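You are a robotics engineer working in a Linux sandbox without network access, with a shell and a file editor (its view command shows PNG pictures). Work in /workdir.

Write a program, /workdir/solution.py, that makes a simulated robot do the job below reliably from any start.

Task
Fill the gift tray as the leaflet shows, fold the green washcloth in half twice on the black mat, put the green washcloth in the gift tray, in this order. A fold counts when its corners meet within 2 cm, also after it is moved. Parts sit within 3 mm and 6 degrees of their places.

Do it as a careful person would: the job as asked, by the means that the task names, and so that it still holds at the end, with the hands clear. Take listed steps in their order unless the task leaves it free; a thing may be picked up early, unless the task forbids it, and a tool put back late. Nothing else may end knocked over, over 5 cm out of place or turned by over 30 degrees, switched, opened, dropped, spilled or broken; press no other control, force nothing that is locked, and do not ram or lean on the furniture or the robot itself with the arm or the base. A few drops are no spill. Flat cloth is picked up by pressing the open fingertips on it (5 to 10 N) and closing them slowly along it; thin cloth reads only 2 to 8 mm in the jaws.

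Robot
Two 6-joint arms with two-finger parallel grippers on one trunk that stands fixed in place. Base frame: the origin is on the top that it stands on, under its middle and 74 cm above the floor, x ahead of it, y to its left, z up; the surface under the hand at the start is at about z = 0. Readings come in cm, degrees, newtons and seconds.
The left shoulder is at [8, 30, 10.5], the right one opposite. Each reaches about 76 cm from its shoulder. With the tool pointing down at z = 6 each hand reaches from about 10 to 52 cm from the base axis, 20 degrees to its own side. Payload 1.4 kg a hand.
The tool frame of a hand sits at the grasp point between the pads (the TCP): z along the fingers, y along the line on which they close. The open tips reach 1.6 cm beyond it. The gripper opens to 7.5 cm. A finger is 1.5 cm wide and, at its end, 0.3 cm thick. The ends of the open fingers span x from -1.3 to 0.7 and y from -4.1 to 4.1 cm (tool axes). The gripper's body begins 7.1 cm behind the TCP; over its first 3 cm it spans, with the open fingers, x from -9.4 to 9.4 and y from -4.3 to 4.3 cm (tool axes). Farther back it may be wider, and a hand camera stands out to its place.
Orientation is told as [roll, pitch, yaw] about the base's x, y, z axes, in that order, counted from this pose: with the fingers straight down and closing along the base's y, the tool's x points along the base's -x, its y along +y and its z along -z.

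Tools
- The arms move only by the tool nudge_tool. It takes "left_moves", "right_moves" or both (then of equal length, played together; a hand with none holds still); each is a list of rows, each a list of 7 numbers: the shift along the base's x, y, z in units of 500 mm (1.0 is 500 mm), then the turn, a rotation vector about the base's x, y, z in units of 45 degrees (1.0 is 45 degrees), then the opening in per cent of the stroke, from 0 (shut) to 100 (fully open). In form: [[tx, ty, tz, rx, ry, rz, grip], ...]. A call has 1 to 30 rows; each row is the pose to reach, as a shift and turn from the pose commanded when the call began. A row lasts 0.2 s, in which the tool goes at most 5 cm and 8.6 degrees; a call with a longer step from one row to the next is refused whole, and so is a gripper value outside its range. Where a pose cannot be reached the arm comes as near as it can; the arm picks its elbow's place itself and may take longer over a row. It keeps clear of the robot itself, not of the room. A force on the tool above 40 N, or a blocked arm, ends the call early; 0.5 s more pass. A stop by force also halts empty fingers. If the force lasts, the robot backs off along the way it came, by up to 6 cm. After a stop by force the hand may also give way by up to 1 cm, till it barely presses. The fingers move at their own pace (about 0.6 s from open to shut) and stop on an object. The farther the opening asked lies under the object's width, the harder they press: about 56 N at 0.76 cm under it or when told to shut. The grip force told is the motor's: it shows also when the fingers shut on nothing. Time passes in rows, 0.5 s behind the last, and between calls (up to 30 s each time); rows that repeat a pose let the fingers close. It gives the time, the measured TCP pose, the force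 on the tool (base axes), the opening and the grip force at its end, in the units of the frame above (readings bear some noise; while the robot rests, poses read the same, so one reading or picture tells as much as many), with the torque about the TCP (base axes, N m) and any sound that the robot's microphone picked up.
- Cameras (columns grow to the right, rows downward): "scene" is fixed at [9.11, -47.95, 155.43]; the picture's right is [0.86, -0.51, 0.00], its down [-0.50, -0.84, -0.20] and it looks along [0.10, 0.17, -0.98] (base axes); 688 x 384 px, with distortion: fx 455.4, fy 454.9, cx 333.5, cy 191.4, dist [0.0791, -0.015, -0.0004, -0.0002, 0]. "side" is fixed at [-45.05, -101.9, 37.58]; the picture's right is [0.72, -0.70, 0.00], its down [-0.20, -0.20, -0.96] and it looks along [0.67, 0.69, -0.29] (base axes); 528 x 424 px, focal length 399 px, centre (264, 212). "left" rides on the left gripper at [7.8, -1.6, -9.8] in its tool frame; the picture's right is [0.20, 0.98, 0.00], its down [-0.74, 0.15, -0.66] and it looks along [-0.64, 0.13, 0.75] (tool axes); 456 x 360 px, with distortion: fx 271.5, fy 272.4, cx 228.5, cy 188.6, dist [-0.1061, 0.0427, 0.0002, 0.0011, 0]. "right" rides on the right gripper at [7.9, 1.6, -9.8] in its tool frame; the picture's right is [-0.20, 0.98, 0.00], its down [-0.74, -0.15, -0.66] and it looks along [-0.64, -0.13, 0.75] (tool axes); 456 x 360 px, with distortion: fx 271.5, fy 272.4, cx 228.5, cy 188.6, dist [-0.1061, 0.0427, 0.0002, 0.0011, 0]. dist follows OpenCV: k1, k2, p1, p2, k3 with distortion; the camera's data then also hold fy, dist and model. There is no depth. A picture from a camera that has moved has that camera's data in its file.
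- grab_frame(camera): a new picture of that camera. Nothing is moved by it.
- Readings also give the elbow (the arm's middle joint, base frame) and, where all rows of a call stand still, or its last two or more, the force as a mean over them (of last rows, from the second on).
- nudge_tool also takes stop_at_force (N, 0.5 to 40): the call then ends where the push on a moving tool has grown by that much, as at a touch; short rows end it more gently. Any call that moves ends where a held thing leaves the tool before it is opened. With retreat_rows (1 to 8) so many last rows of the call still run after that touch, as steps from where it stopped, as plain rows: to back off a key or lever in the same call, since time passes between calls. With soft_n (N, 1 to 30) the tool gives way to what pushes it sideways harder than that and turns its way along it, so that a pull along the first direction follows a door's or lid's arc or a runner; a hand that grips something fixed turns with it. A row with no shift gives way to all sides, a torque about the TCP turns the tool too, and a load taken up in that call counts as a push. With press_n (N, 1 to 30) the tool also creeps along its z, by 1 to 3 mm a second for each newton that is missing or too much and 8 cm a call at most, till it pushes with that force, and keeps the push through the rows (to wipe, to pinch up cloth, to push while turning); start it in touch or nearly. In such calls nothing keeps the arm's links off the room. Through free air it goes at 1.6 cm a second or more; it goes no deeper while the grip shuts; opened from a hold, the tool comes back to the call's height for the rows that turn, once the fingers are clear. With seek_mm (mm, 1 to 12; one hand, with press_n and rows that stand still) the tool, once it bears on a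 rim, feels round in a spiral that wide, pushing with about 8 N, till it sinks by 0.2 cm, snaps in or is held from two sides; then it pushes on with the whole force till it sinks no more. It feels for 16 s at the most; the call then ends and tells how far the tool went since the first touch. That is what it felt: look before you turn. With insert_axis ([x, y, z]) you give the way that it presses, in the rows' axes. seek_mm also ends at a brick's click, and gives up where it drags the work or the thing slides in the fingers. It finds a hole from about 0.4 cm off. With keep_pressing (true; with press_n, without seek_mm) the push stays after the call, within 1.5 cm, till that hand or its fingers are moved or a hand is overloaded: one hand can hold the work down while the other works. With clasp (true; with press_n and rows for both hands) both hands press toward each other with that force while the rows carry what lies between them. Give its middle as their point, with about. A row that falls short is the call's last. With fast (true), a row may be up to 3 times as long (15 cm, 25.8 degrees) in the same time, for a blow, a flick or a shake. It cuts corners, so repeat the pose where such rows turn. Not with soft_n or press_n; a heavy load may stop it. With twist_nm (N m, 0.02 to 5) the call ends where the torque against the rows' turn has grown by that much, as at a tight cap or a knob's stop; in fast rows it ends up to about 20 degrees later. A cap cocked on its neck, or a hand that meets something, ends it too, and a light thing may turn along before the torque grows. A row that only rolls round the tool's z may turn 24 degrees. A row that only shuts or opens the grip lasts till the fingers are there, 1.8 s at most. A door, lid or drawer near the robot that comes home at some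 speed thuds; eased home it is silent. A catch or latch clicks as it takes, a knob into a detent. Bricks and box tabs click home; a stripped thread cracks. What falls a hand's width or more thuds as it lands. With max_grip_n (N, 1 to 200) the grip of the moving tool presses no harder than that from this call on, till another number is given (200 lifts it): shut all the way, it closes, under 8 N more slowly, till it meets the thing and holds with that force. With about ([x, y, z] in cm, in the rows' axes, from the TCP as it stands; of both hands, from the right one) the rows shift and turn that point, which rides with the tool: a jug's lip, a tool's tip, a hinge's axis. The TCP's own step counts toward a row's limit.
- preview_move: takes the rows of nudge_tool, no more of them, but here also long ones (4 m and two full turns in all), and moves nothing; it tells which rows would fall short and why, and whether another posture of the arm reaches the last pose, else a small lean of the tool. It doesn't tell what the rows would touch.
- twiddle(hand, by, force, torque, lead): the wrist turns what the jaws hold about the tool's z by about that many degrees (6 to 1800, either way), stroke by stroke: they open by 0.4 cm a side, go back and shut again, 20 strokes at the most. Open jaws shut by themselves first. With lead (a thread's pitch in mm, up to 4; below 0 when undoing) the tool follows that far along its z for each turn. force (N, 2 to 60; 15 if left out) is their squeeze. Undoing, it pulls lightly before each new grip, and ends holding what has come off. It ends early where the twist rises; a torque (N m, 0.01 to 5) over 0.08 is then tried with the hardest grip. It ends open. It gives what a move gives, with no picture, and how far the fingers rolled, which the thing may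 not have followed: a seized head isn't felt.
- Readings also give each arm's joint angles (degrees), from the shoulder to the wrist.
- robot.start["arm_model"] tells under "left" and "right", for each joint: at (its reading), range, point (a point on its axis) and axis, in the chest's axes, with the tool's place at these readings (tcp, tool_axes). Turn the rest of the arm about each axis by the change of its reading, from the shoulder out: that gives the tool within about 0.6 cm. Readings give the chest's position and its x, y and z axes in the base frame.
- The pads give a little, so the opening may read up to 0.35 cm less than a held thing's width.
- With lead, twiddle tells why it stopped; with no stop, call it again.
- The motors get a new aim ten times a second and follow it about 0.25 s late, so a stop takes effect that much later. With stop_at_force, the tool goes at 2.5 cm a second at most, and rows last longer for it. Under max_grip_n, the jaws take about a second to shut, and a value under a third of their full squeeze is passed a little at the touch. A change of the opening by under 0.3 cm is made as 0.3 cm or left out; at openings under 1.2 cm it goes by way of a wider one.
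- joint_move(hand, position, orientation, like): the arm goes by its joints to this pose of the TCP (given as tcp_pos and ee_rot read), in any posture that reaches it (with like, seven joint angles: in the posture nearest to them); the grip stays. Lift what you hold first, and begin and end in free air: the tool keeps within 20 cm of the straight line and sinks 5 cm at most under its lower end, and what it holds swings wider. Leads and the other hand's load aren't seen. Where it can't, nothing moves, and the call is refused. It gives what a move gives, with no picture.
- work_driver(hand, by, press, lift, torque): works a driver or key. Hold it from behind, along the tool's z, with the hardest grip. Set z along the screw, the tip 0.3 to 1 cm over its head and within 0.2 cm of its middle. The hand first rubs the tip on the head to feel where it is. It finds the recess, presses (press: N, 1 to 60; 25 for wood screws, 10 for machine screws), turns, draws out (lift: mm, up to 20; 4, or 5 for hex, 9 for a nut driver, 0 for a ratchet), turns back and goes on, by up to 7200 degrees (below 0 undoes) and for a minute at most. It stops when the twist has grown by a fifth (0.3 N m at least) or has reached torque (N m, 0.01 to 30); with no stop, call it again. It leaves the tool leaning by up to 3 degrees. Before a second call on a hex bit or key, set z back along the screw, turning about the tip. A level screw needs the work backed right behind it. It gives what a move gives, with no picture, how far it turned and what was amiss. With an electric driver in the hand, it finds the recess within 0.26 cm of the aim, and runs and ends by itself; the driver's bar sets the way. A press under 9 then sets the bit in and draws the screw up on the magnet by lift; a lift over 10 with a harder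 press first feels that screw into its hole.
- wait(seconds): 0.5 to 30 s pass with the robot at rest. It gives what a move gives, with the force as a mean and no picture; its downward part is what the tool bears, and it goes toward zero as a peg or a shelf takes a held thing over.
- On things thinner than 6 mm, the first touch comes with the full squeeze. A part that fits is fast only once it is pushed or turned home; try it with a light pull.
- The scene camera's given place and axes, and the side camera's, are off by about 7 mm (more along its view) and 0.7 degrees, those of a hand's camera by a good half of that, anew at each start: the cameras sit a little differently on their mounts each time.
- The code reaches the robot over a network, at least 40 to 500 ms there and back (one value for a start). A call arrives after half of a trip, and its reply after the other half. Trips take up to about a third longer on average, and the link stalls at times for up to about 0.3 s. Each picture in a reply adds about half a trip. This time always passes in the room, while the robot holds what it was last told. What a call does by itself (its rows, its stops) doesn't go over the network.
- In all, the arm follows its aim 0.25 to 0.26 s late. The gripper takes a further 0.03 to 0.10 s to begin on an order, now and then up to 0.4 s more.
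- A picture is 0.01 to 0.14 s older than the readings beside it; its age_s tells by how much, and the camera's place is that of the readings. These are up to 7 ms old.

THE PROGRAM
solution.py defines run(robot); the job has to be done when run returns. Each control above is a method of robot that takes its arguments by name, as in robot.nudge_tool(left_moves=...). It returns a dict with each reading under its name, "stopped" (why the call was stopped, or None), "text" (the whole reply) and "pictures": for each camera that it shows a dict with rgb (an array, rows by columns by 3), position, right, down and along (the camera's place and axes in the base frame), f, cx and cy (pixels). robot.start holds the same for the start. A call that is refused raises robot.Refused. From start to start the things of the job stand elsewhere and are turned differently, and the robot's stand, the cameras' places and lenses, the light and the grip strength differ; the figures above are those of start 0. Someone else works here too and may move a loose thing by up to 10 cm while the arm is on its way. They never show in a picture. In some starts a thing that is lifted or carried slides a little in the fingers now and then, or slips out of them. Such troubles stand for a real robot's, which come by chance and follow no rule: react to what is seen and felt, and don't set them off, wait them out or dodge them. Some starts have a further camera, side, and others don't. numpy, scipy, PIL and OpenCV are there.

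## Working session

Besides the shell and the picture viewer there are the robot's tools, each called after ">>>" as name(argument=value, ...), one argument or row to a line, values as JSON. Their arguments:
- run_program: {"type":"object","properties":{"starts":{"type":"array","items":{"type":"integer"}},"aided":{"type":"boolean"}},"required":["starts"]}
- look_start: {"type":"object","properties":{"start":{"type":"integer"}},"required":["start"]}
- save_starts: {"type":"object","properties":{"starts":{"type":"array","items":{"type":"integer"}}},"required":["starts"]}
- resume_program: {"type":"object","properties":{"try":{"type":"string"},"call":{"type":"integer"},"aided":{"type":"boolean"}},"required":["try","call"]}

Start 0 reads:
time_s: 0.0
left_tcp_pos: [39.76, 29.63, 10.89]
left_ee_rot: [-0.3, 1.2, 0.0]
left_force: [-0.4, 0.2, -1.0]
left_ft_torque: [-0.01, -0.07, 0.01]
left_finger_gap: 7.5
left_gripper_force: 0.0
left_joint angles: [0.4, 25.7, 0.0, 76.8, 78.7, 89.7, 0.4]
left_elbow: [19.52, 29.91, 34.3]
right_tcp_pos: [18.76, -62.88, 11.69]
right_ee_rot: [-1.0, 0.1, -0.2]
right_force: [-0.9, 0.2, -0.2]
right_ft_torque: [-0.03, 0.02, -0.04]
right_finger_gap: 7.5
right_gripper_force: 0.1
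right_joint angles: [-62.2, 21.2, 0.0, 81.3, 76.7, 90.6, -62.0]
right_elbow: [11.41, -40.19, 35.1]
chest position: [0.01, 0.0, 10.49]
chest axes: [[1.0, 0.0, 0.0], [0.0, 1.0, 0.0], [0.0, 0.0, 1.0]]
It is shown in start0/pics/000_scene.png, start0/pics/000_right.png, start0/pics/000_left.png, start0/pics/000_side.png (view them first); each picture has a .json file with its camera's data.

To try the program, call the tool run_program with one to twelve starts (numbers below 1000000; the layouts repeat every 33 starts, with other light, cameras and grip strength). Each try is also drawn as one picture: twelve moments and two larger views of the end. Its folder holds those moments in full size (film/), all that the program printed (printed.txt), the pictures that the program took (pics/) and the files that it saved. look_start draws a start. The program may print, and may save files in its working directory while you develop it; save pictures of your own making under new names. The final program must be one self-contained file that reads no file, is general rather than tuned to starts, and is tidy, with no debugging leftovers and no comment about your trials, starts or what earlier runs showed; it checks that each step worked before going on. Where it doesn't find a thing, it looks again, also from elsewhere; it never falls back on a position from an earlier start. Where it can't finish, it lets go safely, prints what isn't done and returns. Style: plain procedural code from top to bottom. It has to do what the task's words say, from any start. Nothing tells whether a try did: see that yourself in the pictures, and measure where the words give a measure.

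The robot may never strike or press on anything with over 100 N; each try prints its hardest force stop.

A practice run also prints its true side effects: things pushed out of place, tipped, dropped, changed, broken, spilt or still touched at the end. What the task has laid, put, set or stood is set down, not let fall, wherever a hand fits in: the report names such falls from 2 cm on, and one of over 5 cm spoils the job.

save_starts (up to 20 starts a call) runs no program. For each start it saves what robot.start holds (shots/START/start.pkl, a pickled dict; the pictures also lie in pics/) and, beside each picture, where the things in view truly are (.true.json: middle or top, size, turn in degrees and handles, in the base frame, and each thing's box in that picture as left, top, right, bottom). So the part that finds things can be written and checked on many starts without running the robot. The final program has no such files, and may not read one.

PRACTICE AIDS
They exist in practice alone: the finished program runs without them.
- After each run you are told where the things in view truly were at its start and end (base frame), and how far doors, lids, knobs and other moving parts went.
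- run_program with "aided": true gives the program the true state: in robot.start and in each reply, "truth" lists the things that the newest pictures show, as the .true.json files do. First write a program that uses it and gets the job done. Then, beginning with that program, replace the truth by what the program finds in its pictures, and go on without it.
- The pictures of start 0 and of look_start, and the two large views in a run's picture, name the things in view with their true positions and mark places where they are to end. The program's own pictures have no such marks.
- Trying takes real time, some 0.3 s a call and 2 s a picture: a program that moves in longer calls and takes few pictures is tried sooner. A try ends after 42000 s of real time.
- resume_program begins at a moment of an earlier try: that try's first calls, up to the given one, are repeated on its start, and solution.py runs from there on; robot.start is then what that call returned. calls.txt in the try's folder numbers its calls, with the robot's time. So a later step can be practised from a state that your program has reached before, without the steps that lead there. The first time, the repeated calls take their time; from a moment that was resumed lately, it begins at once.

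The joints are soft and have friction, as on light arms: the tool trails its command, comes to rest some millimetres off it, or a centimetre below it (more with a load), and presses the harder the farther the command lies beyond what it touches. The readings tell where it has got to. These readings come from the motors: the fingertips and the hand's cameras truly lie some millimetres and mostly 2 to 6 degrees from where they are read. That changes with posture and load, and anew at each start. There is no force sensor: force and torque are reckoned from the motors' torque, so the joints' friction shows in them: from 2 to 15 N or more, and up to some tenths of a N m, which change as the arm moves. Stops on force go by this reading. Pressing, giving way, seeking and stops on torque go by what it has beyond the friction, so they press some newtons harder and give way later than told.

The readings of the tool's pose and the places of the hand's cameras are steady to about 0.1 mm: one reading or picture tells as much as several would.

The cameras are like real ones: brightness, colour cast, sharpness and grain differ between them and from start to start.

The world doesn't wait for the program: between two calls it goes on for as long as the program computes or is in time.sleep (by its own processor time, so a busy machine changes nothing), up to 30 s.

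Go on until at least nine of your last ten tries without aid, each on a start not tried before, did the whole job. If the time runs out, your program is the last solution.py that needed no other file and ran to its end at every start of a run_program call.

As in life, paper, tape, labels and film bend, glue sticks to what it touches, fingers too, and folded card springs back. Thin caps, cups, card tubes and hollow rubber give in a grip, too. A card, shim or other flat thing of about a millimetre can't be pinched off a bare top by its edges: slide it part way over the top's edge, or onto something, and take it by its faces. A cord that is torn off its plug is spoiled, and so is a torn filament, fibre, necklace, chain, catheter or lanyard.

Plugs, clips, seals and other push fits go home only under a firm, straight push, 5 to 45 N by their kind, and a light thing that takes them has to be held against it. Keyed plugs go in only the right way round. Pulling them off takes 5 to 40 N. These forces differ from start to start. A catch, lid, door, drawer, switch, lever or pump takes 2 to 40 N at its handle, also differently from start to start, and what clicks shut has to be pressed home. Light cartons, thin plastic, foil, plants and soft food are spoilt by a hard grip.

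```bash
cd /workdir; ls -laR . | head -50; cat start0/pics/*.json; nproc; free -g; python3 -V
```

```text
.:
total 16
drwxr-xr-x  4 agent agent 4096 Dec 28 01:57 .
drwxr-xr-x 22 root  root  4096 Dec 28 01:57 ..
drwxr-xr-x  2 agent agent 4096 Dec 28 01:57 pics
drwxr-xr-x  3 agent agent 4096 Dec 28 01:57 start0

./pics:
total 8
drwxr-xr-x 2 agent agent 4096 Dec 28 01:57 .
drwxr-xr-x 4 agent agent 4096 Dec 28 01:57 ..

./start0:
total 12
drwxr-xr-x 3 agent agent 4096 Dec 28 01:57 .
drwxr-xr-x 4 agent agent 4096 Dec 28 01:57 ..
drwxr-xr-x 2 agent agent 4096 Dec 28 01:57 pics

./start0/pics:
total 1108
drwxr-xr-x 2 agent agent   4096 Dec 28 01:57 .
drwxr-xr-x 3 agent agent   4096 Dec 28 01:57 ..
-rw-r--r-- 1 agent agent    273 Jan  1  1970 000_left.json
-rw-r--r-- 1 agent agent 170255 Jan  1  1970 000_left.png
-rw-r--r-- 1 agent agent    274 Jan  1  1970 000_right.json
-rw-r--r-- 1 agent agent 251557 Jan  1  1970 000_right.png
-rw-r--r-- 1 agent agent    274 Jan  1  1970 000_scene.json
-rw-r--r-- 1 agent agent 366822 Jan  1  1970 000_scene.png
-rw-r--r-- 1 agent agent    195 Jan  1  1970 000_side.json
-rw-r--r-- 1 agent agent 313032 Jan  1  1970 000_side.png
{"position": [32.12, 28.01, 20.83], "right": [-0.2025, 0.9793, -0.002], "down": [0.7527, 0.1569, 0.6394], "along": [0.6265, 0.1279, -0.7689], "f": 271.5, "cx": 228.5, "cy": 188.6, "fy": 272.4, "dist": [-0.1061, 0.0427, 0.0002, 0.0011, 0], "model": "radial", "age_s": 0.071}{"position": [10.97, -61.1, 21.5], "right": [0.2072, 0.9781, -0.0188], "down": [0.7389, -0.1439, 0.6583], "along": [0.6412, -0.1502, -0.7526], "f": 271.5, "cx": 228.5, "cy": 188.6, "fy": 272.4, "dist": [-0.1061, 0.0427, 0.0002, 0.0011, 0], "model": "radial", "age_s": 0.072}{"position": [9.11, -47.95, 155.43], "right": [0.8625, -0.506, 0.0], "down": [-0.4955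, -0.8447, -0.2025], "along": [0.1025, 0.1747, -0.9793], "f": 455.4, "cx": 333.5, "cy": 191.4, "fy": 454.9, "dist": [0.0791, -0.015, -0.0004, -0.0002, 0], "model": "radial", "age_s": 0.068}{"position": [-45.05, -101.9, 37.58], "right": [0.7176, -0.6965, 0.0], "down": [-0.199, -0.205, -0.9583], "along": [0.6675, 0.6877, -0.2857], "f": 399.1, "cx": 264.0, "cy": 212.0, "age_s": 0.084}2
               total        used        free      shared  buff/cache   available
Mem:               3           0           3           0           0           3
Swap:              0           0           0
Python 3.13.15
```

View /workdir/start0/pics/000_scene.png

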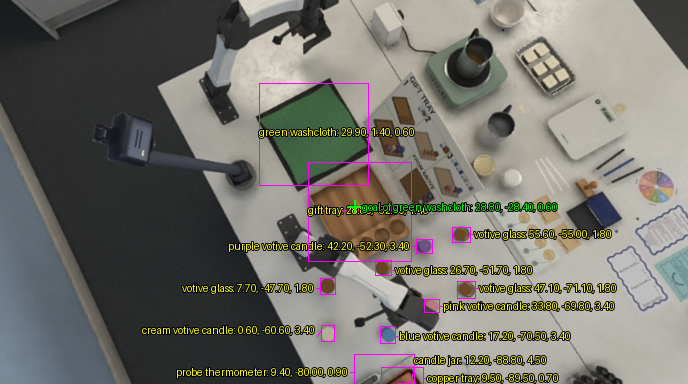

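View /workdir/start0/pics/000_right.png

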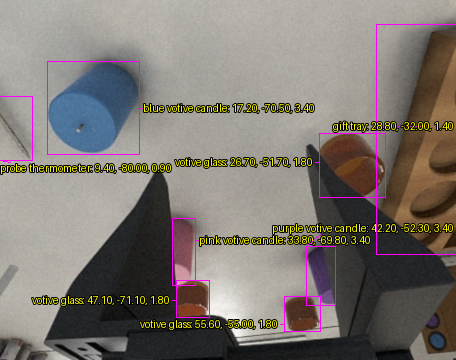

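View /workdir/start0/pics/000_left.png

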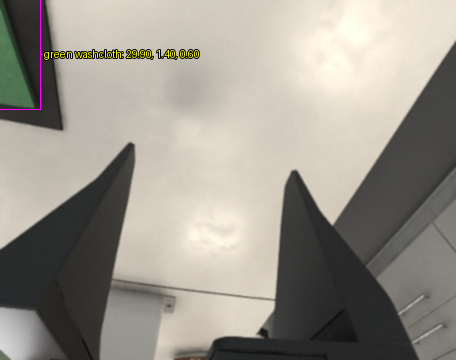

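View /workdir/start0/pics/000_side.png

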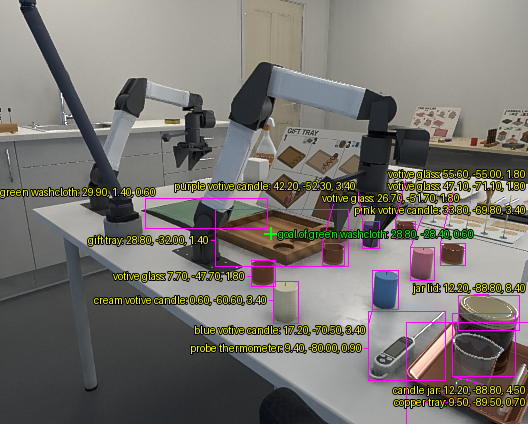

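>>> save_starts(
  starts=[0,1,2,3,4,5,6,7,8,9,10,11,12,13,14,15,16,17,18,19],
)

```text
shots/0: start.pkl, pics/000_scene.true.json, pics/000_right.true.json, pics/000_left.true.json, pics/000_side.true.json
shots/1: start.pkl, pics/000_scene.true.json, pics/000_right.true.json, pics/000_left.true.json, pics/000_side.true.json
shots/2: start.pkl, pics/000_scene.true.json, pics/000_right.true.json, pics/000_left.true.json, pics/000_side.true.json
shots/3: start.pkl, pics/000_scene.true.json, pics/000_right.true.json, pics/000_left.true.json, pics/000_side.true.json
shots/4: start.pkl, pics/000_scene.true.json, pics/000_right.true.json, pics/000_left.true.json, pics/000_side.true.json
shots/5: start.pkl, pics/000_scene.true.json, pics/000_right.true.json, pics/000_left.true.json, pics/000_side.true.json
shots/6: start.pkl, pics/000_scene.true.json, pics/000_right.true.json, pics/000_left.true.json, pics/000_side.true.json
shots/7: start.pkl, pics/000_scene.true.json, pics/000_right.true.json, pics/000_left.true.json, pics/000_side.true.json
shots/8: start.pkl, pics/000_scene.true.json, pics/000_right.true.json, pics/000_left.true.json, pics/000_side.true.json
shots/9: start.pkl, pics/000_scene.true.json, pics/000_right.true.json, pics/000_left.true.json, pics/000_side.true.json
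shots/10: start.pkl, pics/000_scene.true.json, pics/000_right.true.json, pics/000_left.true.json, pics/000_side.true.json
shots/11: start.pkl, pics/000_scene.true.json, pics/000_right.true.json, pics/000_left.true.json, pics/000_side.true.json
shots/12: start.pkl, pics/000_scene.true.json, pics/000_right.true.json, pics/000_left.true.json, pics/000_side.true.json
shots/13: start.pkl, pics/000_scene.true.json, pics/000_right.true.json, pics/000_left.true.json, pics/000_side.true.json
shots/14: start.pkl, pics/000_scene.true.json, pics/000_right.true.json, pics/000_left.true.json, pics/000_side.true.json
shots/15: start.pkl, pics/000_scene.true.json, pics/000_right.true.json, pics/000_left.true.json, pics/000_side.true.json
shots/16: start.pkl, pics/000_scene.true.json, pics/000_right.true.json, pics/000_left.true.json, pics/000_side.true.json
shots/17: start.pkl, pics/000_scene.true.json, pics/000_right.true.json, pics/000_left.true.json, pics/000_side.true.json
shots/18: start.pkl, pics/000_scene.true.json, pics/000_right.true.json, pics/000_left.true.json, pics/000_side.true.json
shots/19: start.pkl, pics/000_scene.true.json, pics/000_right.true.json, pics/000_left.true.json, pics/000_side.true.json
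```

>>> save_starts(
  starts=[20,21,22,23,24,25,26,27,28,29,30,31,32,33,34,35,36,37,38,39],
)

```text
shots/20: start.pkl, pics/000_scene.true.json, pics/000_right.true.json, pics/000_left.true.json, pics/000_side.true.json
shots/21: start.pkl, pics/000_scene.true.json, pics/000_right.true.json, pics/000_left.true.json, pics/000_side.true.json
shots/22: start.pkl, pics/000_scene.true.json, pics/000_right.true.json, pics/000_left.true.json, pics/000_side.true.json
shots/23: start.pkl, pics/000_scene.true.json, pics/000_right.true.json, pics/000_left.true.json, pics/000_side.true.json
shots/24: start.pkl, pics/000_scene.true.json, pics/000_right.true.json, pics/000_left.true.json, pics/000_side.true.json
shots/25: start.pkl, pics/000_scene.true.json, pics/000_right.true.json, pics/000_left.true.json, pics/000_side.true.json
shots/26: start.pkl, pics/000_scene.true.json, pics/000_right.true.json, pics/000_left.true.json, pics/000_side.true.json
shots/27: start.pkl, pics/000_scene.true.json, pics/000_right.true.json, pics/000_left.true.json, pics/000_side.true.json
shots/28: start.pkl, pics/000_scene.true.json, pics/000_right.true.json, pics/000_left.true.json, pics/000_side.true.json
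shots/29: start.pkl, pics/000_scene.true.json, pics/000_right.true.json, pics/000_left.true.json, pics/000_side.true.json
shots/30: start.pkl, pics/000_scene.true.json, pics/000_right.true.json, pics/000_left.true.json, pics/000_side.true.json
shots/31: start.pkl, pics/000_scene.true.json, pics/000_right.true.json, pics/000_left.true.json, pics/000_side.true.json
shots/32: start.pkl, pics/000_scene.true.json, pics/000_right.true.json, pics/000_left.true.json, pics/000_side.true.json
shots/33: start.pkl, pics/000_scene.true.json, pics/000_right.true.json, pics/000_left.true.json, pics/000_side.true.json
shots/34: start.pkl, pics/000_scene.true.json, pics/000_right.true.json, pics/000_left.true.json, pics/000_side.true.json
shots/35: start.pkl, pics/000_scene.true.json, pics/000_right.true.json, pics/000_left.true.json, pics/000_side.true.json
shots/36: start.pkl, pics/000_scene.true.json, pics/000_right.true.json, pics/000_left.true.json, pics/000_side.true.json
shots/37: start.pkl, pics/000_scene.true.json, pics/000_right.true.json, pics/000_left.true.json, pics/000_side.true.json
shots/38: start.pkl, pics/000_scene.true.json, pics/000_right.true.json, pics/000_left.true.json, pics/000_side.true.json
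shots/39: start.pkl, pics/000_scene.true.json, pics/000_right.true.json, pics/000_left.true.json, pics/000_side.true.json
```

```bash
cd /workdir; ls shots/0 shots/0/pics; cat shots/0/pics/000_scene.true.json; echo; python3 -c "
import pickle
d=pickle.load(open('shots/0/start.pkl','rb'))
for k,v in d.items():
    if k=='pictures':
        for c,p in v.items(): print(c,{a:(b if a!='rgb' else b.shape) for a,b in p.items()})
    else: print(k,v)
"; pip list 2>/dev/null
```

```text
shots/0:
pics
start.pkl

shots/0/pics:
000_left.json
000_left.png
000_left.true.json
000_right.json
000_right.png
000_right.true.json
000_scene.json
000_scene.png
000_scene.true.json
000_side.json
000_side.png
000_side.true.json
{"time_s": 0.0, "things": [{"name": "votive glass", "centre": [7.7, -47.7, 1.8], "size": [5.0, 5.0, 3.6], "yaw": 134.0, "tilt": 0, "foot_top_z": [0.0, 3.6], "box": [320, 278, 335, 294]}, {"name": "pink votive candle", "centre": [33.8, -69.8, 3.4], "size": [4.2, 4.2, 6.7], "yaw": -14.0, "tilt": 0, "foot_top_z": [0.0, 6.7], "box": [424, 299, 439, 312]}, {"name": "votive glass", "centre": [26.7, -51.7, 1.8], "size": [5.0, 5.0, 3.6], "yaw": -12.0, "tilt": 0, "foot_top_z": [0.0, 3.6], "box": [375, 260, 391, 275]}, {"name": "cream votive candle", "centre": [0.6, -60.6, 3.4], "size": [4.2, 4.2, 6.7], "yaw": -79.0, "tilt": 0, "foot_top_z": [0.0, 6.7], "box": [321, 325, 334, 341]}, {"name": "votive glass", "centre": [47.1, -71.1, 1.8], "size": [5.0, 5.0, 3.6], "yaw": 94.0, "tilt": 0, "foot_top_z": [0.0, 3.6], "box": [457, 281, 475, 298]}, {"name": "purple votive candle", "centre": [42.2, -52.3, 3.4], "size": [4.2, 4.2, 6.7], "yaw": -54.0, "tilt": 0, "foot_top_z": [0.0, 6.7], "box": [416, 239, 432, 253]}, {"name": "votive glass", "centre": [55.6, -55.0, 1.8], "size": [5.0, 5.0, 3.6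], "yaw": 164.0, "tilt": 0, "foot_top_z": [0.0, 3.6], "box": [452, 227, 470, 242]}, {"name": "blue votive candle", "centre": [17.2, -70.5, 3.4], "size": [4.2, 4.2, 6.7], "yaw": 107.0, "tilt": 0, "foot_top_z": [0.0, 6.7], "box": [380, 326, 395, 343]}, {"name": "green washcloth", "centre": [29.9, 1.4, 0.6], "corners": [[14.9, 15.6, 0.6], [15.6, -12.5, 0.6], [44.0, -12.3, 0.6], [43.3, 15.8, 0.6]], "top_z": 0.7, "own_corners": [[14.9, 15.6, 0.6], [15.6, -12.5, 0.6], [44.0, -12.3, 0.6], [43.3, 15.8, 0.6]], "lies_open": 1.0, "box": [259, 83, 368, 185]}, {"name": "black mat", "top": [29.8, 1.5, 0.3], "size": [32.0, 31.0], "yaw": -90.0}, {"name": "gift tray", "top": [28.8, -28.4, 0.6], "size": [20.0, 23.2], "yaw": -90.0}, {"name": "probe thermometer", "centre": [9.4, -80.0, 0.9], "size": [24.3, 2.7, 1.7], "yaw": 0.0, "tilt": 0, "foot_top_z": [0.0, 1.7], "box": [354, 354, 414, 385]}, {"name": "jar lid", "centre": [12.2, -88.8, 8.4], "size": [7.4, 7.4, 1.4], "yaw": -150.0, "tilt": 0, "foot_top_z": [7.7, 9.1]}, {"name": "candle jar", "centre": [12.2, -88.8, 4.5], "size": [7.2, 7.2, 8.6], "yaw": -150.0, "tilt": 0, "foot_top_z": [0.2, 8.8], "box": [397, 383, 410, 385]}, {"name": "gift tray", "centre": [28.8, -32.0, 1.4], "size": [28.4, 24.4, 2.8], "yaw": -90.0, "tilt": 0, "foot_top_z": [0.0, 2.8], "box": [308, 162, 411, 261]}, {"name": "copper tray", "centre": [9.5, -89.5, 0.7], "size": [13.7, 19.2, 1.4], "yaw": -88.0, "tilt": 0, "foot_top_z": [0.0, 1.4], "box": [381, 367, 423, 386]}]}
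stopped None
text time_s: 0.0
left_tcp_pos: [39.76, 29.63, 10.89]
left_ee_rot: [-0.3, 1.2, 0.0]
left_force: [-0.4, 0.2, -1.0]
left_ft_torque: [-0.01, -0.07, 0.01]
left_finger_gap: 7.5
left_gripper_force: 0.0
left_joint angles: [0.4, 25.7, 0.0, 76.8, 78.7, 89.7, 0.4]
left_elbow: [19.52, 29.91, 34.3]
right_tcp_pos: [18.76, -62.88, 11.69]
right_ee_rot: [-1.0, 0.1, -0.2]
right_force: [-0.9, 0.2, -0.2]
right_ft_torque: [-0.03, 0.02, -0.04]
right_finger_gap: 7.5
right_gripper_force: 0.1
right_joint angles: [-62.2, 21.2, 0.0, 81.3, 76.7, 90.6, -62.0]
right_elbow: [11.41, -40.19, 35.1]
chest position: [0.01, 0.0, 10.49]
chest axes: [[1.0, 0.0, 0.0], [0.0, 1.0, 0.0], [0.0, 0.0, 1.0]]
time_s 0.0
left_tcp_pos [39.76, 29.63, 10.89]
left_ee_rot [-0.3, 1.2, 0.0]
left_force [-0.4, 0.2, -1.0]
left_ft_torque [-0.01, -0.07, 0.01]
left_finger_gap 7.5
left_gripper_force 0.0
left_joint angles [0.4, 25.7, 0.0, 76.8, 78.7, 89.7, 0.4]
left_elbow [19.52, 29.91, 34.3]
right_tcp_pos [18.76, -62.88, 11.69]
right_ee_rot [-1.0, 0.1, -0.2]
right_force [-0.9, 0.2, -0.2]
right_ft_torque [-0.03, 0.02, -0.04]
right_finger_gap 7.5
right_gripper_force 0.1
right_joint angles [-62.2, 21.2, 0.0, 81.3, 76.7, 90.6, -62.0]
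right_elbow [11.41, -40.19, 35.1]
chest position [0.01, 0.0, 10.49]
chest axes [[1.0, 0.0, 0.0], [0.0, 1.0, 0.0], [0.0, 0.0, 1.0]]
scene {'position': array([  9.11, -47.95, 155.43]), 'right': array([ 0.8625, -0.506 ,  0.    ]), 'down': array([-0.4955, -0.8447, -0.2025]), 'along': array([ 0.1025,  0.1747, -0.9793]), 'f': 455.4, 'cx': 333.5, 'cy': 191.4, 'fy': 454.9, 'dist': array([ 0.0791, -0.015 , -0.0004, -0.0002,  0.    ]), 'model': 'radial', 'age_s': 0.068, 'rgb': (384, 688, 3)}
right {'position': array([ 10.97, -61.1 ,  21.5 ]), 'right': array([ 0.2072,  0.9781, -0.0188]), 'down': array([ 0.7389, -0.1439,  0.6583]), 'along': array([ 0.6412, -0.1502, -0.7526]), 'f': 271.5, 'cx': 228.5, 'cy': 188.6, 'fy': 272.4, 'dist': array([-0.1061,  0.0427,  0.0002,  0.0011,  0.    ]), 'model': 'radial', 'age_s': 0.072, 'rgb': (360, 456, 3)}
left {'position': array([32.12, 28.01, 20.83]), 'right': array([-0.2025,  0.9793, -0.002 ]), 'down': array([0.7527, 0.1569, 0.6394]), 'along': array([ 0.6265,  0.1279, -0.7689]), 'f': 271.5, 'cx': 228.5, 'cy': 188.6, 'fy': 272.4, 'dist': array([-0.1061,  0.0427,  0.0002,  0.0011,  0.    ]), 'model': 'radial', 'age_s': 0.071, 'rgb': (360, 456, 3)}
side {'position': array([ -45.05, -101.9 ,   37.58]), 'right': array([ 0.7176, -0.6965,  0.    ]), 'down': array([-0.199 , -0.205 , -0.9583]), 'along': array([ 0.6675,  0.6877, -0.2857]), 'f': 399.1, 'cx': 264.0, 'cy': 212.0, 'age_s': 0.084, 'rgb': (424, 528, 3)}
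arm_model {'left': {'at': [0.4, 25.71, 0.0, 76.84, 78.69, 89.69, 0.42], 'range': [[-148.0, 173.0], [-88.0, 118.0], [0.0, 0.0], [2.0, 175.0], [-88.0, 88.0], [2.0, 178.0], [-118.0, 118.0]], 'point': [[6.0, 30.0, -4.09], [8.0, 29.98, 0.0], [8.0, 29.98, 0.0], [19.45, 29.9, 23.79], [44.67, 29.73, 24.32], [48.46, 29.7, 16.84], [44.43, 29.71, 13.39]], 'axis': [[0.0, 0.0, -1.0], [0.007, 1.0, 0.0], [0.0, 0.0, 0.0], [0.007, 1.0, 0.0], [0.007, 1.0, 0.0], [0.9997, -0.007, -0.0217], [0.0217, 0.0052, 0.9998]], 'slides': [False, False, False, False, False, False, False], 'tcp': [39.75, 29.64, 0.39], 'tool_axes': [[-0.9998, -0.0004, 0.0217], [-0.0005, 1.0, -0.0052], [-0.0217, -0.0052, -0.9998]]}, 'right': {'at': [-62.18, 21.17, 0.0, 81.26, 76.73, 90.58, -62.01], 'range': [[-148.0, 173.0], [-88.0, 118.0], [0.0, 0.0], [2.0, 175.0], [-88.0, 88.0], [2.0, 178.0], [-118.0, 118.0]], 'point': [[6.0, -30.0, -4.09], [6.94, -31.77, 0.0], [6.94, -31.77, 0.0], [11.39, -40.2, 24.62], [23.15, -62.5, 25.2], [25.05, -66.09, 17.86], [23.2, -62.66, 14.28]], 'axis': [[0.0, 0.0, 1.0], [0.8844, 0.4667, 0.0], [0.0, 0.0, 0.0], [0.8844, 0.4667, 0.0], [0.8844, 0.4667, 0.0], [-0.4666, 0.8843, -0.0146], [-0.0021, -0.0176, -0.9998]], 'slides': [False, False, False, False, False, False, False], 'tcp': [18.77, -62.88, 1.19], 'tool_axes': [[-1.0, 0.003, 0.002], [0.003, 0.9998, -0.0176], [-0.0021, -0.0176, -0.9998]]}}
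```

```bash
cd /workdir; mkdir -p v; cat > up.py <<'E'
import sys,cv2
# up.py in out scale [x0 y0 x1 y1]
a=sys.argv
im=cv2.imread(a[1]); s=float(a[3])
if len(a)>4:
    x0,y0,x1,y1=map(int,a[4:8]); im=im[y0:y1,x0:x1]
cv2.imwrite(a[2],cv2.resize(im,None,fx=s,fy=s,interpolation=cv2.INTER_CUBIC))
E
python3 up.py shots/0/pics/000_scene.png v/a.png 4 230 50 560 384; python3 up.py shots/0/pics/000_side.png v/b.png 4 200 100 480 330; python3 -c "import scipy,cv2,numpy;print(scipy.__version__,cv2.__version__,numpy.__version__)"; python3 -c "import matplotlib"; python3 -c "import sklearn"; python3 -c "import torch"; which gcc g++
```

```text
1.16.1 4.12.0 2.3.5Traceback (most recent call last):
  File "<string>", line 1, in <module>
    import matplotlib
ModuleNotFoundError: No module named 'matplotlib'
Traceback (most recent call last):
  File "<string>", line 1, in <module>
    import sklearn
ModuleNotFoundError: No module named 'sklearn'
Traceback (most recent call last):
  File "<string>", line 1, in <module>
    import torch
ModuleNotFoundError: No module named 'torch'
which: no gcc in (/usr/local/sbin:/usr/local/bin:/usr/sbin:/usr/bin:/sbin:/bin)
which: no g++ in (/usr/local/sbin:/usr/local/bin:/usr/sbin:/usr/bin:/sbin:/bin)
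```

View /workdir/v/a.png

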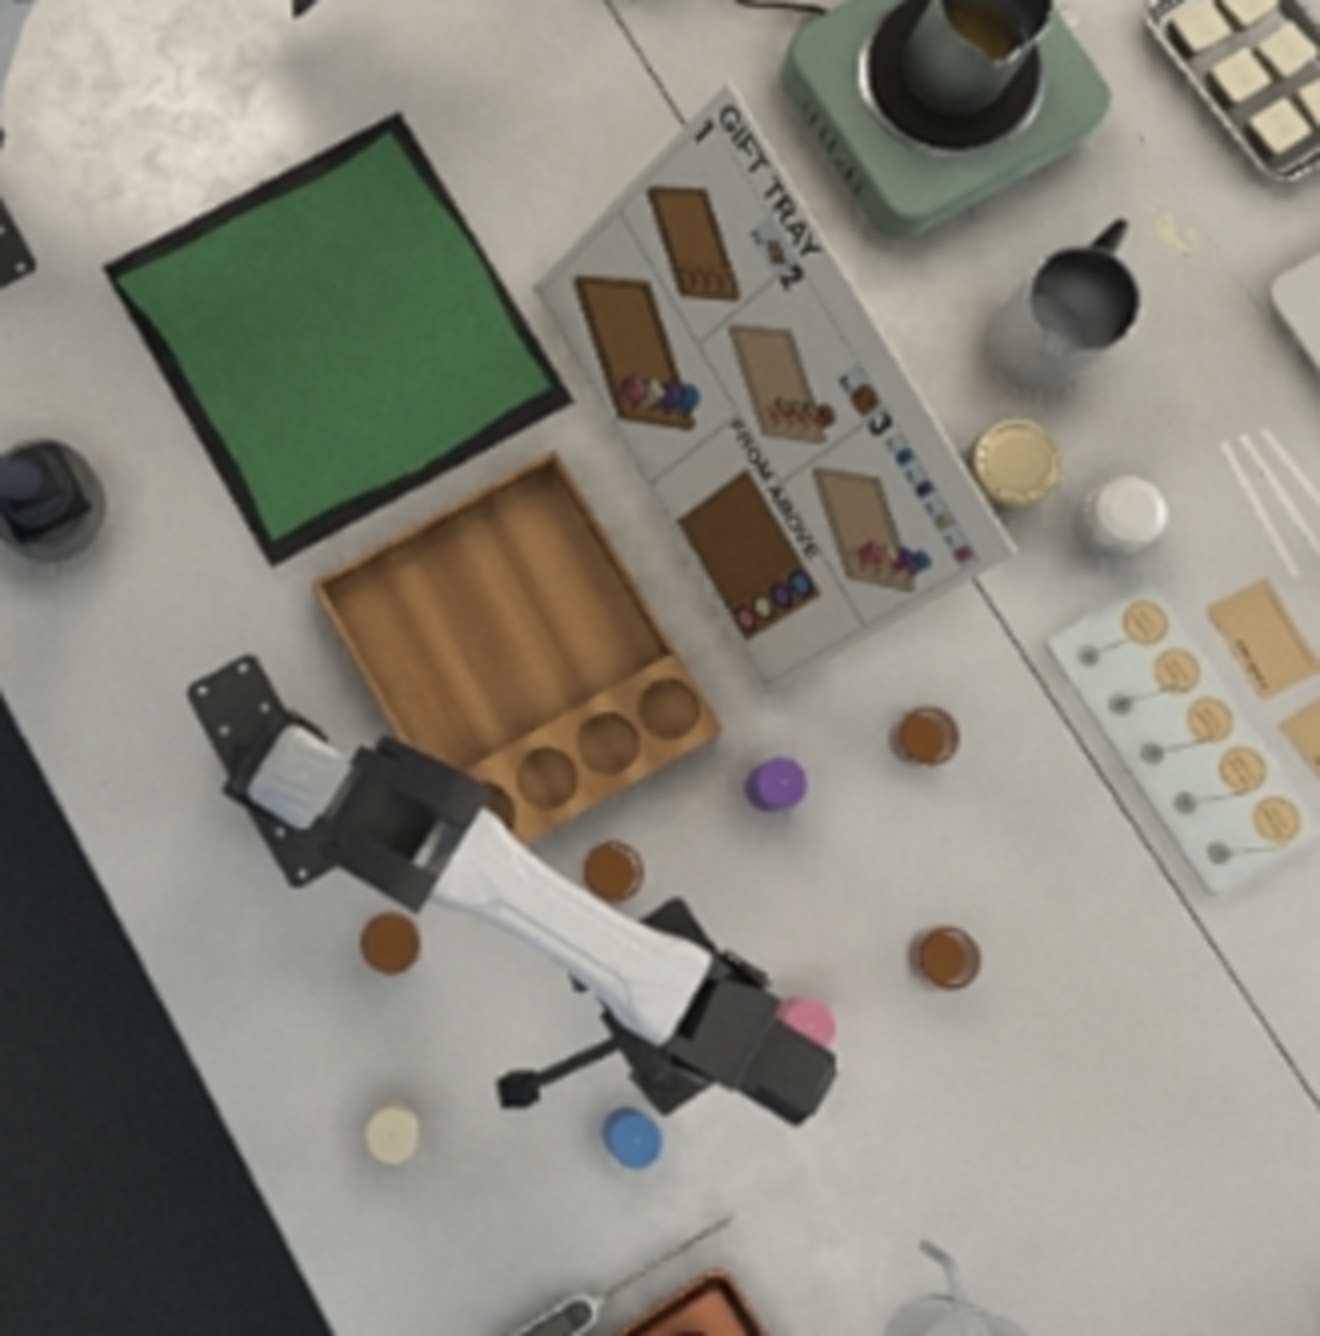

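View /workdir/v/b.png

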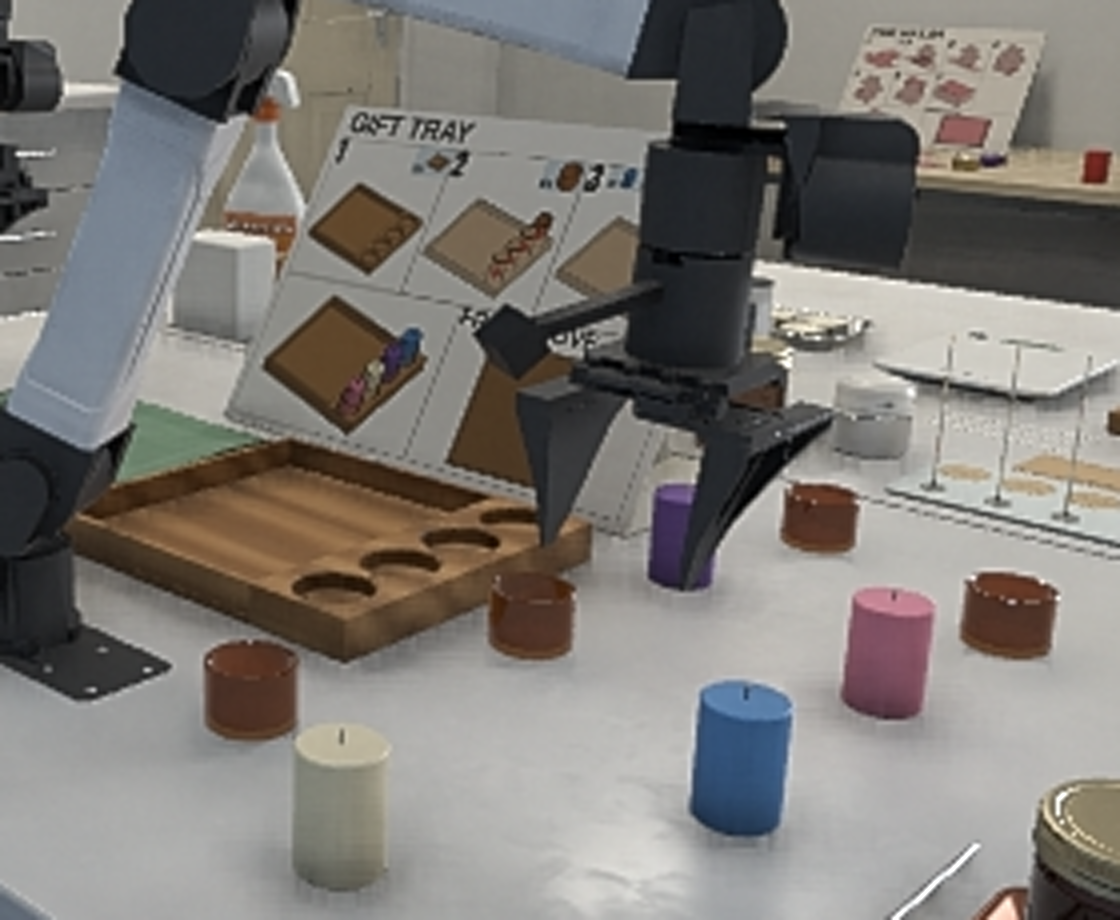

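```bash
cd /workdir; cat > mont.py <<'E'
import cv2,numpy as np,pickle
def montage(ims,cols,out=None):
    h=max(i.shape[0] for i in ims); w=max(i.shape[1] for i in ims)
    rows=(len(ims)+cols-1)//cols
    M=np.zeros((rows*h,cols*w,3),np.uint8)
    for k,i in enumerate(ims):
        M[k//cols*h:k//cols*h+i.shape[0],k%cols*w:k%cols*w+i.shape[1]]=i
    if out: cv2.imwrite(out,M)
    return M
def lab(im,t):
    im=im.copy(); cv2.putText(im,str(t),(5,20),0,0.7,(0,255,255),2); return im
def start(s): return pickle.load(open(f'/workdir/shots/{s}/start.pkl','rb'))
E
python3 -c "
from mont import *
for j in range(4):
    montage([lab(cv2.imread(f'shots/{s}/pics/000_scene.png'),s) for s in range(j*9,j*9+9)],3,f'v/m{j}.png')
"
python3 -c "
import json,glob
for s in range(40):
    T={}
    L=[]
    for f in sorted(glob.glob(f'shots/{s}/pics/*.true.json')):
        for t in json.load(open(f))['things']:
            t.pop('box',None)
            if t not in L: L.append(t)
    print('---',s)
    for t in sorted(L,key=lambda t:t['name']):
        print('  ',t['name'],t.get('centre') or t.get('top'),t.get('size'),t.get('yaw'),t.get('corners',''))
" > all.txt; head -150 all.txt
```

```text
--- 0
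   black mat [29.8, 1.5, 0.3] [32.0, 31.0] -90.0 
   blue votive candle [17.2, -70.5, 3.4] [4.2, 4.2, 6.7] 107.0 
   candle jar [12.2, -88.8, 4.5] [7.2, 7.2, 8.6] -150.0 
   copper tray [9.5, -89.5, 0.7] [13.7, 19.2, 1.4] -88.0 
   cream votive candle [0.6, -60.6, 3.4] [4.2, 4.2, 6.7] -79.0 
   gift tray [28.8, -28.4, 0.6] [20.0, 23.2] -90.0 
   gift tray [28.8, -32.0, 1.4] [28.4, 24.4, 2.8] -90.0 
   green washcloth [29.9, 1.4, 0.6] None None [[14.9, 15.6, 0.6], [15.6, -12.5, 0.6], [44.0, -12.3, 0.6], [43.3, 15.8, 0.6]]
   jar lid [12.2, -88.8, 8.4] [7.4, 7.4, 1.4] -150.0 
   pink votive candle [33.8, -69.8, 3.4] [4.2, 4.2, 6.7] -14.0 
   probe thermometer [9.4, -80.0, 0.9] [24.3, 2.7, 1.7] 0.0 
   purple votive candle [42.2, -52.3, 3.4] [4.2, 4.2, 6.7] -54.0 
   votive glass [7.7, -47.7, 1.8] [5.0, 5.0, 3.6] 134.0 
   votive glass [26.7, -51.7, 1.8] [5.0, 5.0, 3.6] -12.0 
   votive glass [47.1, -71.1, 1.8] [5.0, 5.0, 3.6] 94.0 
   votive glass [55.6, -55.0, 1.8] [5.0, 5.0, 3.6] 164.0 
--- 1
   black mat [29.8, 1.5, 0.3] [32.0, 31.0] -90.0 
   blue votive candle [44.4, -54.1, 3.4] [4.2, 4.2, 6.7] 150.0 
   candle jar [12.2, -88.8, 4.5] [7.2, 7.2, 8.6] -150.0 
   copper tray [9.5, -89.5, 0.7] [13.7, 19.2, 1.4] -88.0 
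   cream votive candle [37.6, -67.9, 3.4] [4.2, 4.2, 6.7] 59.0 
   gift tray [28.8, -28.4, 0.6] [20.0, 23.2] -90.0 
   green washcloth [29.9, 1.4, 0.6] None None [[14.9, 15.6, 0.6], [15.6, -12.5, 0.6], [44.0, -12.3, 0.6], [43.3, 15.8, 0.6]]
   jar lid [12.2, -88.8, 8.4] [7.4, 7.4, 1.4] -150.0 
   pink votive candle [31.1, -53.9, 3.4] [4.2, 4.2, 6.7] 78.0 
   plastic beaker [4.9, -90.0, 3.5] [5.2, 5.2, 6.6] -58.0 
   probe thermometer [9.4, -80.0, 0.9] [24.3, 2.7, 1.7] 0.0 
   purple votive candle [21.5, -70.1, 3.4] [4.2, 4.2, 6.7] 135.0 
   votive glass [18.6, -61.1, 1.8] [5.0, 5.0, 3.6] -178.0 
   votive glass [23.5, -53.9, 1.8] [5.0, 5.0, 3.6] -2.0 
   votive glass [4.7, -63.2, 1.8] [5.0, 5.0, 3.6] 134.0 
   votive glass [49.9, -67.6, 1.8] [5.0, 5.0, 3.6] 126.0 
--- 2
   black mat [29.8, 1.5, 0.3] [32.0, 31.0] -90.0 
   blue votive candle [29.7, -54.4, 3.4] [4.2, 4.2, 6.7] 44.0 
   candle jar [12.2, -88.8, 4.5] [7.2, 7.2, 8.6] -150.0 
   copper tray [9.5, -89.5, 0.7] [13.7, 19.2, 1.4] -88.0 
   cream votive candle [17.4, -52.9, 3.4] [4.2, 4.2, 6.7] 138.0 
   gift tray [28.8, -28.4, 0.6] [20.0, 23.2] -90.0 
   green washcloth [29.9, 1.4, 0.6] None None [[14.9, 15.6, 0.6], [15.6, -12.5, 0.6], [44.0, -12.3, 0.6], [43.3, 15.8, 0.6]]
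   jar lid [12.2, -88.8, 8.4] [7.4, 7.4, 1.4] -150.0 
   pink votive candle [1.6, -66.6, 3.4] [4.2, 4.2, 6.7] 9.0 
   plastic beaker [4.9, -90.0, 3.5] [5.2, 5.2, 6.6] -58.0 
   probe thermometer [9.4, -80.0, 0.9] [24.3, 2.7, 1.7] 0.0 
   purple votive candle [42.6, -66.8, 3.4] [4.2, 4.2, 6.7] -61.0 
   votive glass [9.1, -58.2, 1.8] [5.0, 5.0, 3.6] 98.0 
   votive glass [25.5, -62.6, 1.8] [5.0, 5.0, 3.6] -44.0 
   votive glass [48.6, -56.4, 1.8] [5.0, 5.0, 3.6] -52.0 
   votive glass [38.4, -51.4, 1.8] [5.0, 5.0, 3.6] 173.0 
--- 3
   black mat [29.8, 1.5, 0.3] [32.0, 31.0] -90.0 
   blue votive candle [13.4, -63.0, 3.4] [4.2, 4.2, 6.7] 2.0 
   candle lid [72.8, -39.0, 8.2] [7.4, 7.4, 1.4] 110.0 
   cream votive candle [4.7, -43.8, 3.4] [4.2, 4.2, 6.7] -159.0 
   finished candle [72.8, -39.0, 4.3] [7.2, 7.2, 8.6] 110.0 
   gift tray [28.8, -28.4, 0.6] [20.0, 23.2] -90.0 
   gift tray [28.8, -32.0, 1.4] [28.4, 24.4, 2.8] -90.0 
   green washcloth [29.9, 1.4, 0.6] None None [[14.9, 15.6, 0.6], [15.6, -12.5, 0.6], [44.0, -12.3, 0.6], [43.3, 15.8, 0.6]]
   leaflet [56.7, -25.0, 13.3] [42.0, 19.3, 26.5] -90.0 
   pink votive candle [26.3, -72.8, 3.4] [4.2, 4.2, 6.7] 73.0 
   purple votive candle [31.1, -50.9, 3.4] [4.2, 4.2, 6.7] 126.0 
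   votive glass [23.8, -60.1, 1.8] [5.0, 5.0, 3.6] -84.0 
   votive glass [16.4, -54.8, 1.8] [5.0, 5.0, 3.6] -17.0 
   votive glass [38.2, -68.9, 1.8] [5.0, 5.0, 3.6] -93.0 
   votive glass [59.6, -54.2, 1.8] [5.0, 5.0, 3.6] -100.0 
   waxed wick [72.0, -55.9, 6.5] [1.9, 1.9, 12.0] 90.0 
--- 4
   black mat [29.8, 1.5, 0.3] [32.0, 31.0] -90.0 
   blue votive candle [46.8, -55.6, 3.4] [4.2, 4.2, 6.7] -12.0 
   candle jar [12.2, -88.8, 4.5] [7.2, 7.2, 8.6] -150.0 
   copper tray [9.5, -89.5, 0.7] [13.7, 19.2, 1.4] -88.0 
   cream votive candle [10.5, -67.3, 3.4] [4.2, 4.2, 6.7] 68.0 
   gift tray [28.8, -28.4, 0.6] [20.0, 23.2] -90.0 
   gift tray [28.8, -32.0, 1.4] [28.4, 24.4, 2.8] -90.0 
   green washcloth [29.9, 1.4, 0.6] None None [[14.9, 15.6, 0.6], [15.6, -12.5, 0.6], [44.0, -12.3, 0.6], [43.3, 15.8, 0.6]]
   jar lid [12.2, -88.8, 8.4] [7.4, 7.4, 1.4] -150.0 
   pink votive candle [18.3, -58.5, 3.4] [4.2, 4.2, 6.7] -116.0 
   probe thermometer [9.4, -80.0, 0.9] [24.3, 2.7, 1.7] 0.0 
   purple votive candle [0.5, -45.8, 3.4] [4.2, 4.2, 6.7] 48.0 
   votive glass [38.4, -58.1, 1.8] [5.0, 5.0, 3.6] 178.0 
   votive glass [27.6, -54.5, 1.8] [5.0, 5.0, 3.6] 91.0 
   votive glass [32.3, -68.3, 1.8] [5.0, 5.0, 3.6] -134.0 
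   votive glass [49.9, -64.0, 1.8] [5.0, 5.0, 3.6] 133.0 
--- 5
   black mat [29.8, 1.5, 0.3] [32.0, 31.0] -90.0 
   blue votive candle [36.7, -68.7, 3.4] [4.2, 4.2, 6.7] -7.0 
   candle jar [12.2, -88.8, 4.5] [7.2, 7.2, 8.6] -150.0 
   copper tray [9.5, -89.5, 0.7] [13.7, 19.2, 1.4] -88.0 
   cream votive candle [4.0, -57.5, 3.4] [4.2, 4.2, 6.7] -178.0 
   gift tray [28.8, -28.4, 0.6] [20.0, 23.2] -90.0 
   green washcloth [29.9, 1.4, 0.6] None None [[14.9, 15.6, 0.6], [15.6, -12.5, 0.6], [44.0, -12.3, 0.6], [43.3, 15.8, 0.6]]
   jar lid [12.2, -88.8, 8.4] [7.4, 7.4, 1.4] -150.0 
   pink votive candle [46.2, -62.8, 3.4] [4.2, 4.2, 6.7] 101.0 
   plastic beaker [4.9, -90.0, 3.5] [5.2, 5.2, 6.6] -58.0 
   probe thermometer [9.4, -80.0, 0.9] [24.3, 2.7, 1.7] 0.0 
   purple votive candle [43.3, -51.9, 3.4] [4.2, 4.2, 6.7] -59.0 
   votive glass [11.6, -52.6, 1.8] [5.0, 5.0, 3.6] 13.0 
   votive glass [7.1, -68.6, 1.8] [5.0, 5.0, 3.6] 125.0 
   votive glass [36.8, -61.2, 1.8] [5.0, 5.0, 3.6] -93.0 
   votive glass [28.4, -51.6, 1.8] [5.0, 5.0, 3.6] -54.0 
--- 6
   black mat [29.8, 1.5, 0.3] [32.0, 31.0] -90.0 
   blue votive candle [33.8, -53.7, 3.4] [4.2, 4.2, 6.7] 147.0 
   candle jar [12.2, -88.8, 4.5] [7.2, 7.2, 8.6] -150.0 
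   copper tray [9.5, -89.5, 0.7] [13.7, 19.2, 1.4] -88.0 
   cream votive candle [30.6, -65.8, 3.4] [4.2, 4.2, 6.7] -22.0 
   gift tray [28.8, -28.4, 0.6] [20.0, 23.2] -90.0 
   green washcloth [29.9, 1.4, 0.6] None None [[14.9, 15.6, 0.6], [15.6, -12.5, 0.6], [44.0, -12.3, 0.6], [43.3, 15.8, 0.6]]
   jar lid [12.2, -88.8, 8.4] [7.4, 7.4, 1.4] -150.0 
   pink votive candle [17.9, -57.4, 3.4] [4.2, 4.2, 6.7] 171.0 
   plastic beaker [4.9, -90.0, 3.5] [5.2, 5.2, 6.6] -58.0 
   probe thermometer [9.4, -80.0, 0.9] [24.3, 2.7, 1.7] 0.0 
   purple votive candle [41.5, -61.1, 3.4] [4.2, 4.2, 6.7] -179.0 
   votive glass [4.0, -52.3, 1.8] [5.0, 5.0, 3.6] -139.0 
   votive glass [14.0, -69.7, 1.8] [5.0, 5.0, 3.6] -167.0 
   votive glass [45.8, -52.8, 1.8] [5.0, 5.0, 3.6] 134.0 
   votive glass [59.2, -58.8, 1.8] [5.0, 5.0, 3.6] 82.0 
--- 7
   black mat [29.8, 1.5, 0.3] [32.0, 31.0] -90.0 
   blue votive candle [32.1, -69.5, 3.4] [4.2, 4.2, 6.7] -28.0 
   candle jar [12.2, -88.8, 4.5] [7.2, 7.2, 8.6] -150.0 
   copper tray [9.5, -89.5, 0.7] [13.7, 19.2, 1.4] -88.0 
   cream votive candle [12.7, -69.1, 3.4] [4.2, 4.2, 6.7] -143.0 
   gift tray [28.8, -28.4, 0.6] [20.0, 23.2] -90.0 
   green washcloth [29.9, 1.4, 0.6] None None [[14.9, 15.6, 0.6], [15.6, -12.5, 0.6], [44.0, -12.3, 0.6], [43.3, 15.8, 0.6]]
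   jar lid [12.2, -88.8, 8.4] [7.4, 7.4, 1.4] -150.0 
   pink votive candle [24.3, -59.5, 3.4] [4.2, 4.2, 6.7] -118.0 
   plastic beaker [4.9, -90.0, 3.5] [5.2, 5.2, 6.6] -58.0 
   probe thermometer [9.4, -80.0, 0.9] [24.3, 2.7, 1.7] 0.0 
   purple votive candle [45.4, -64.7, 3.4] [4.2, 4.2, 6.7] 74.0 
   votive glass [7.6, -49.4, 1.8] [5.0, 5.0, 3.6] 15.0 
   votive glass [12.1, -61.0, 1.8] [5.0, 5.0, 3.6] 4.0 
   votive glass [36.8, -55.9, 1.8] [5.0, 5.0, 3.6] 22.0 
   votive glass [44.8, -55.3, 1.8] [5.0, 5.0, 3.6] 179.0 
--- 8
   black mat [29.8, 1.5, 0.3] [32.0, 31.0] -90.0 
   blue votive candle [41.9, -56.6, 3.4] [4.2, 4.2, 6.7] -45.0 
   candle jar [12.2, -88.8, 4.5] [7.2, 7.2, 8.6] -150.0 
   copper tray [9.5, -89.5, 0.7] [13.7, 19.2, 1.4] -88.0 
   cream votive candle [0.4, -43.3, 3.4] [4.2, 4.2, 6.7] 121.0 
   gift tray [28.8, -28.4, 0.6] [20.0, 23.2] -90.0 
   gift tray [28.8, -32.0, 1.4] [28.4, 24.4, 2.8] -90.0 
   green washcloth [29.9, 1.4, 0.6] None None [[14.9, 15.6, 0.6], [15.6, -12.5, 0.6], [44.0, -12.3, 0.6], [43.3, 15.8, 0.6]]
   jar lid [12.2, -88.8, 8.4] [7.4, 7.4, 1.4] -150.0 
   pink votive candle [9.8, -55.6, 3.4] [4.2, 4.2, 6.7] 87.0 
   probe thermometer [9.4, -80.0, 0.9] [24.3, 2.7, 1.7] 0.0 
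   purple votive candle [34.1, -51.8, 3.4] [4.2, 4.2, 6.7] 17.0 
   votive glass [23.3, -69.3, 1.8] [5.0, 5.0, 3.6] -24.0 
```

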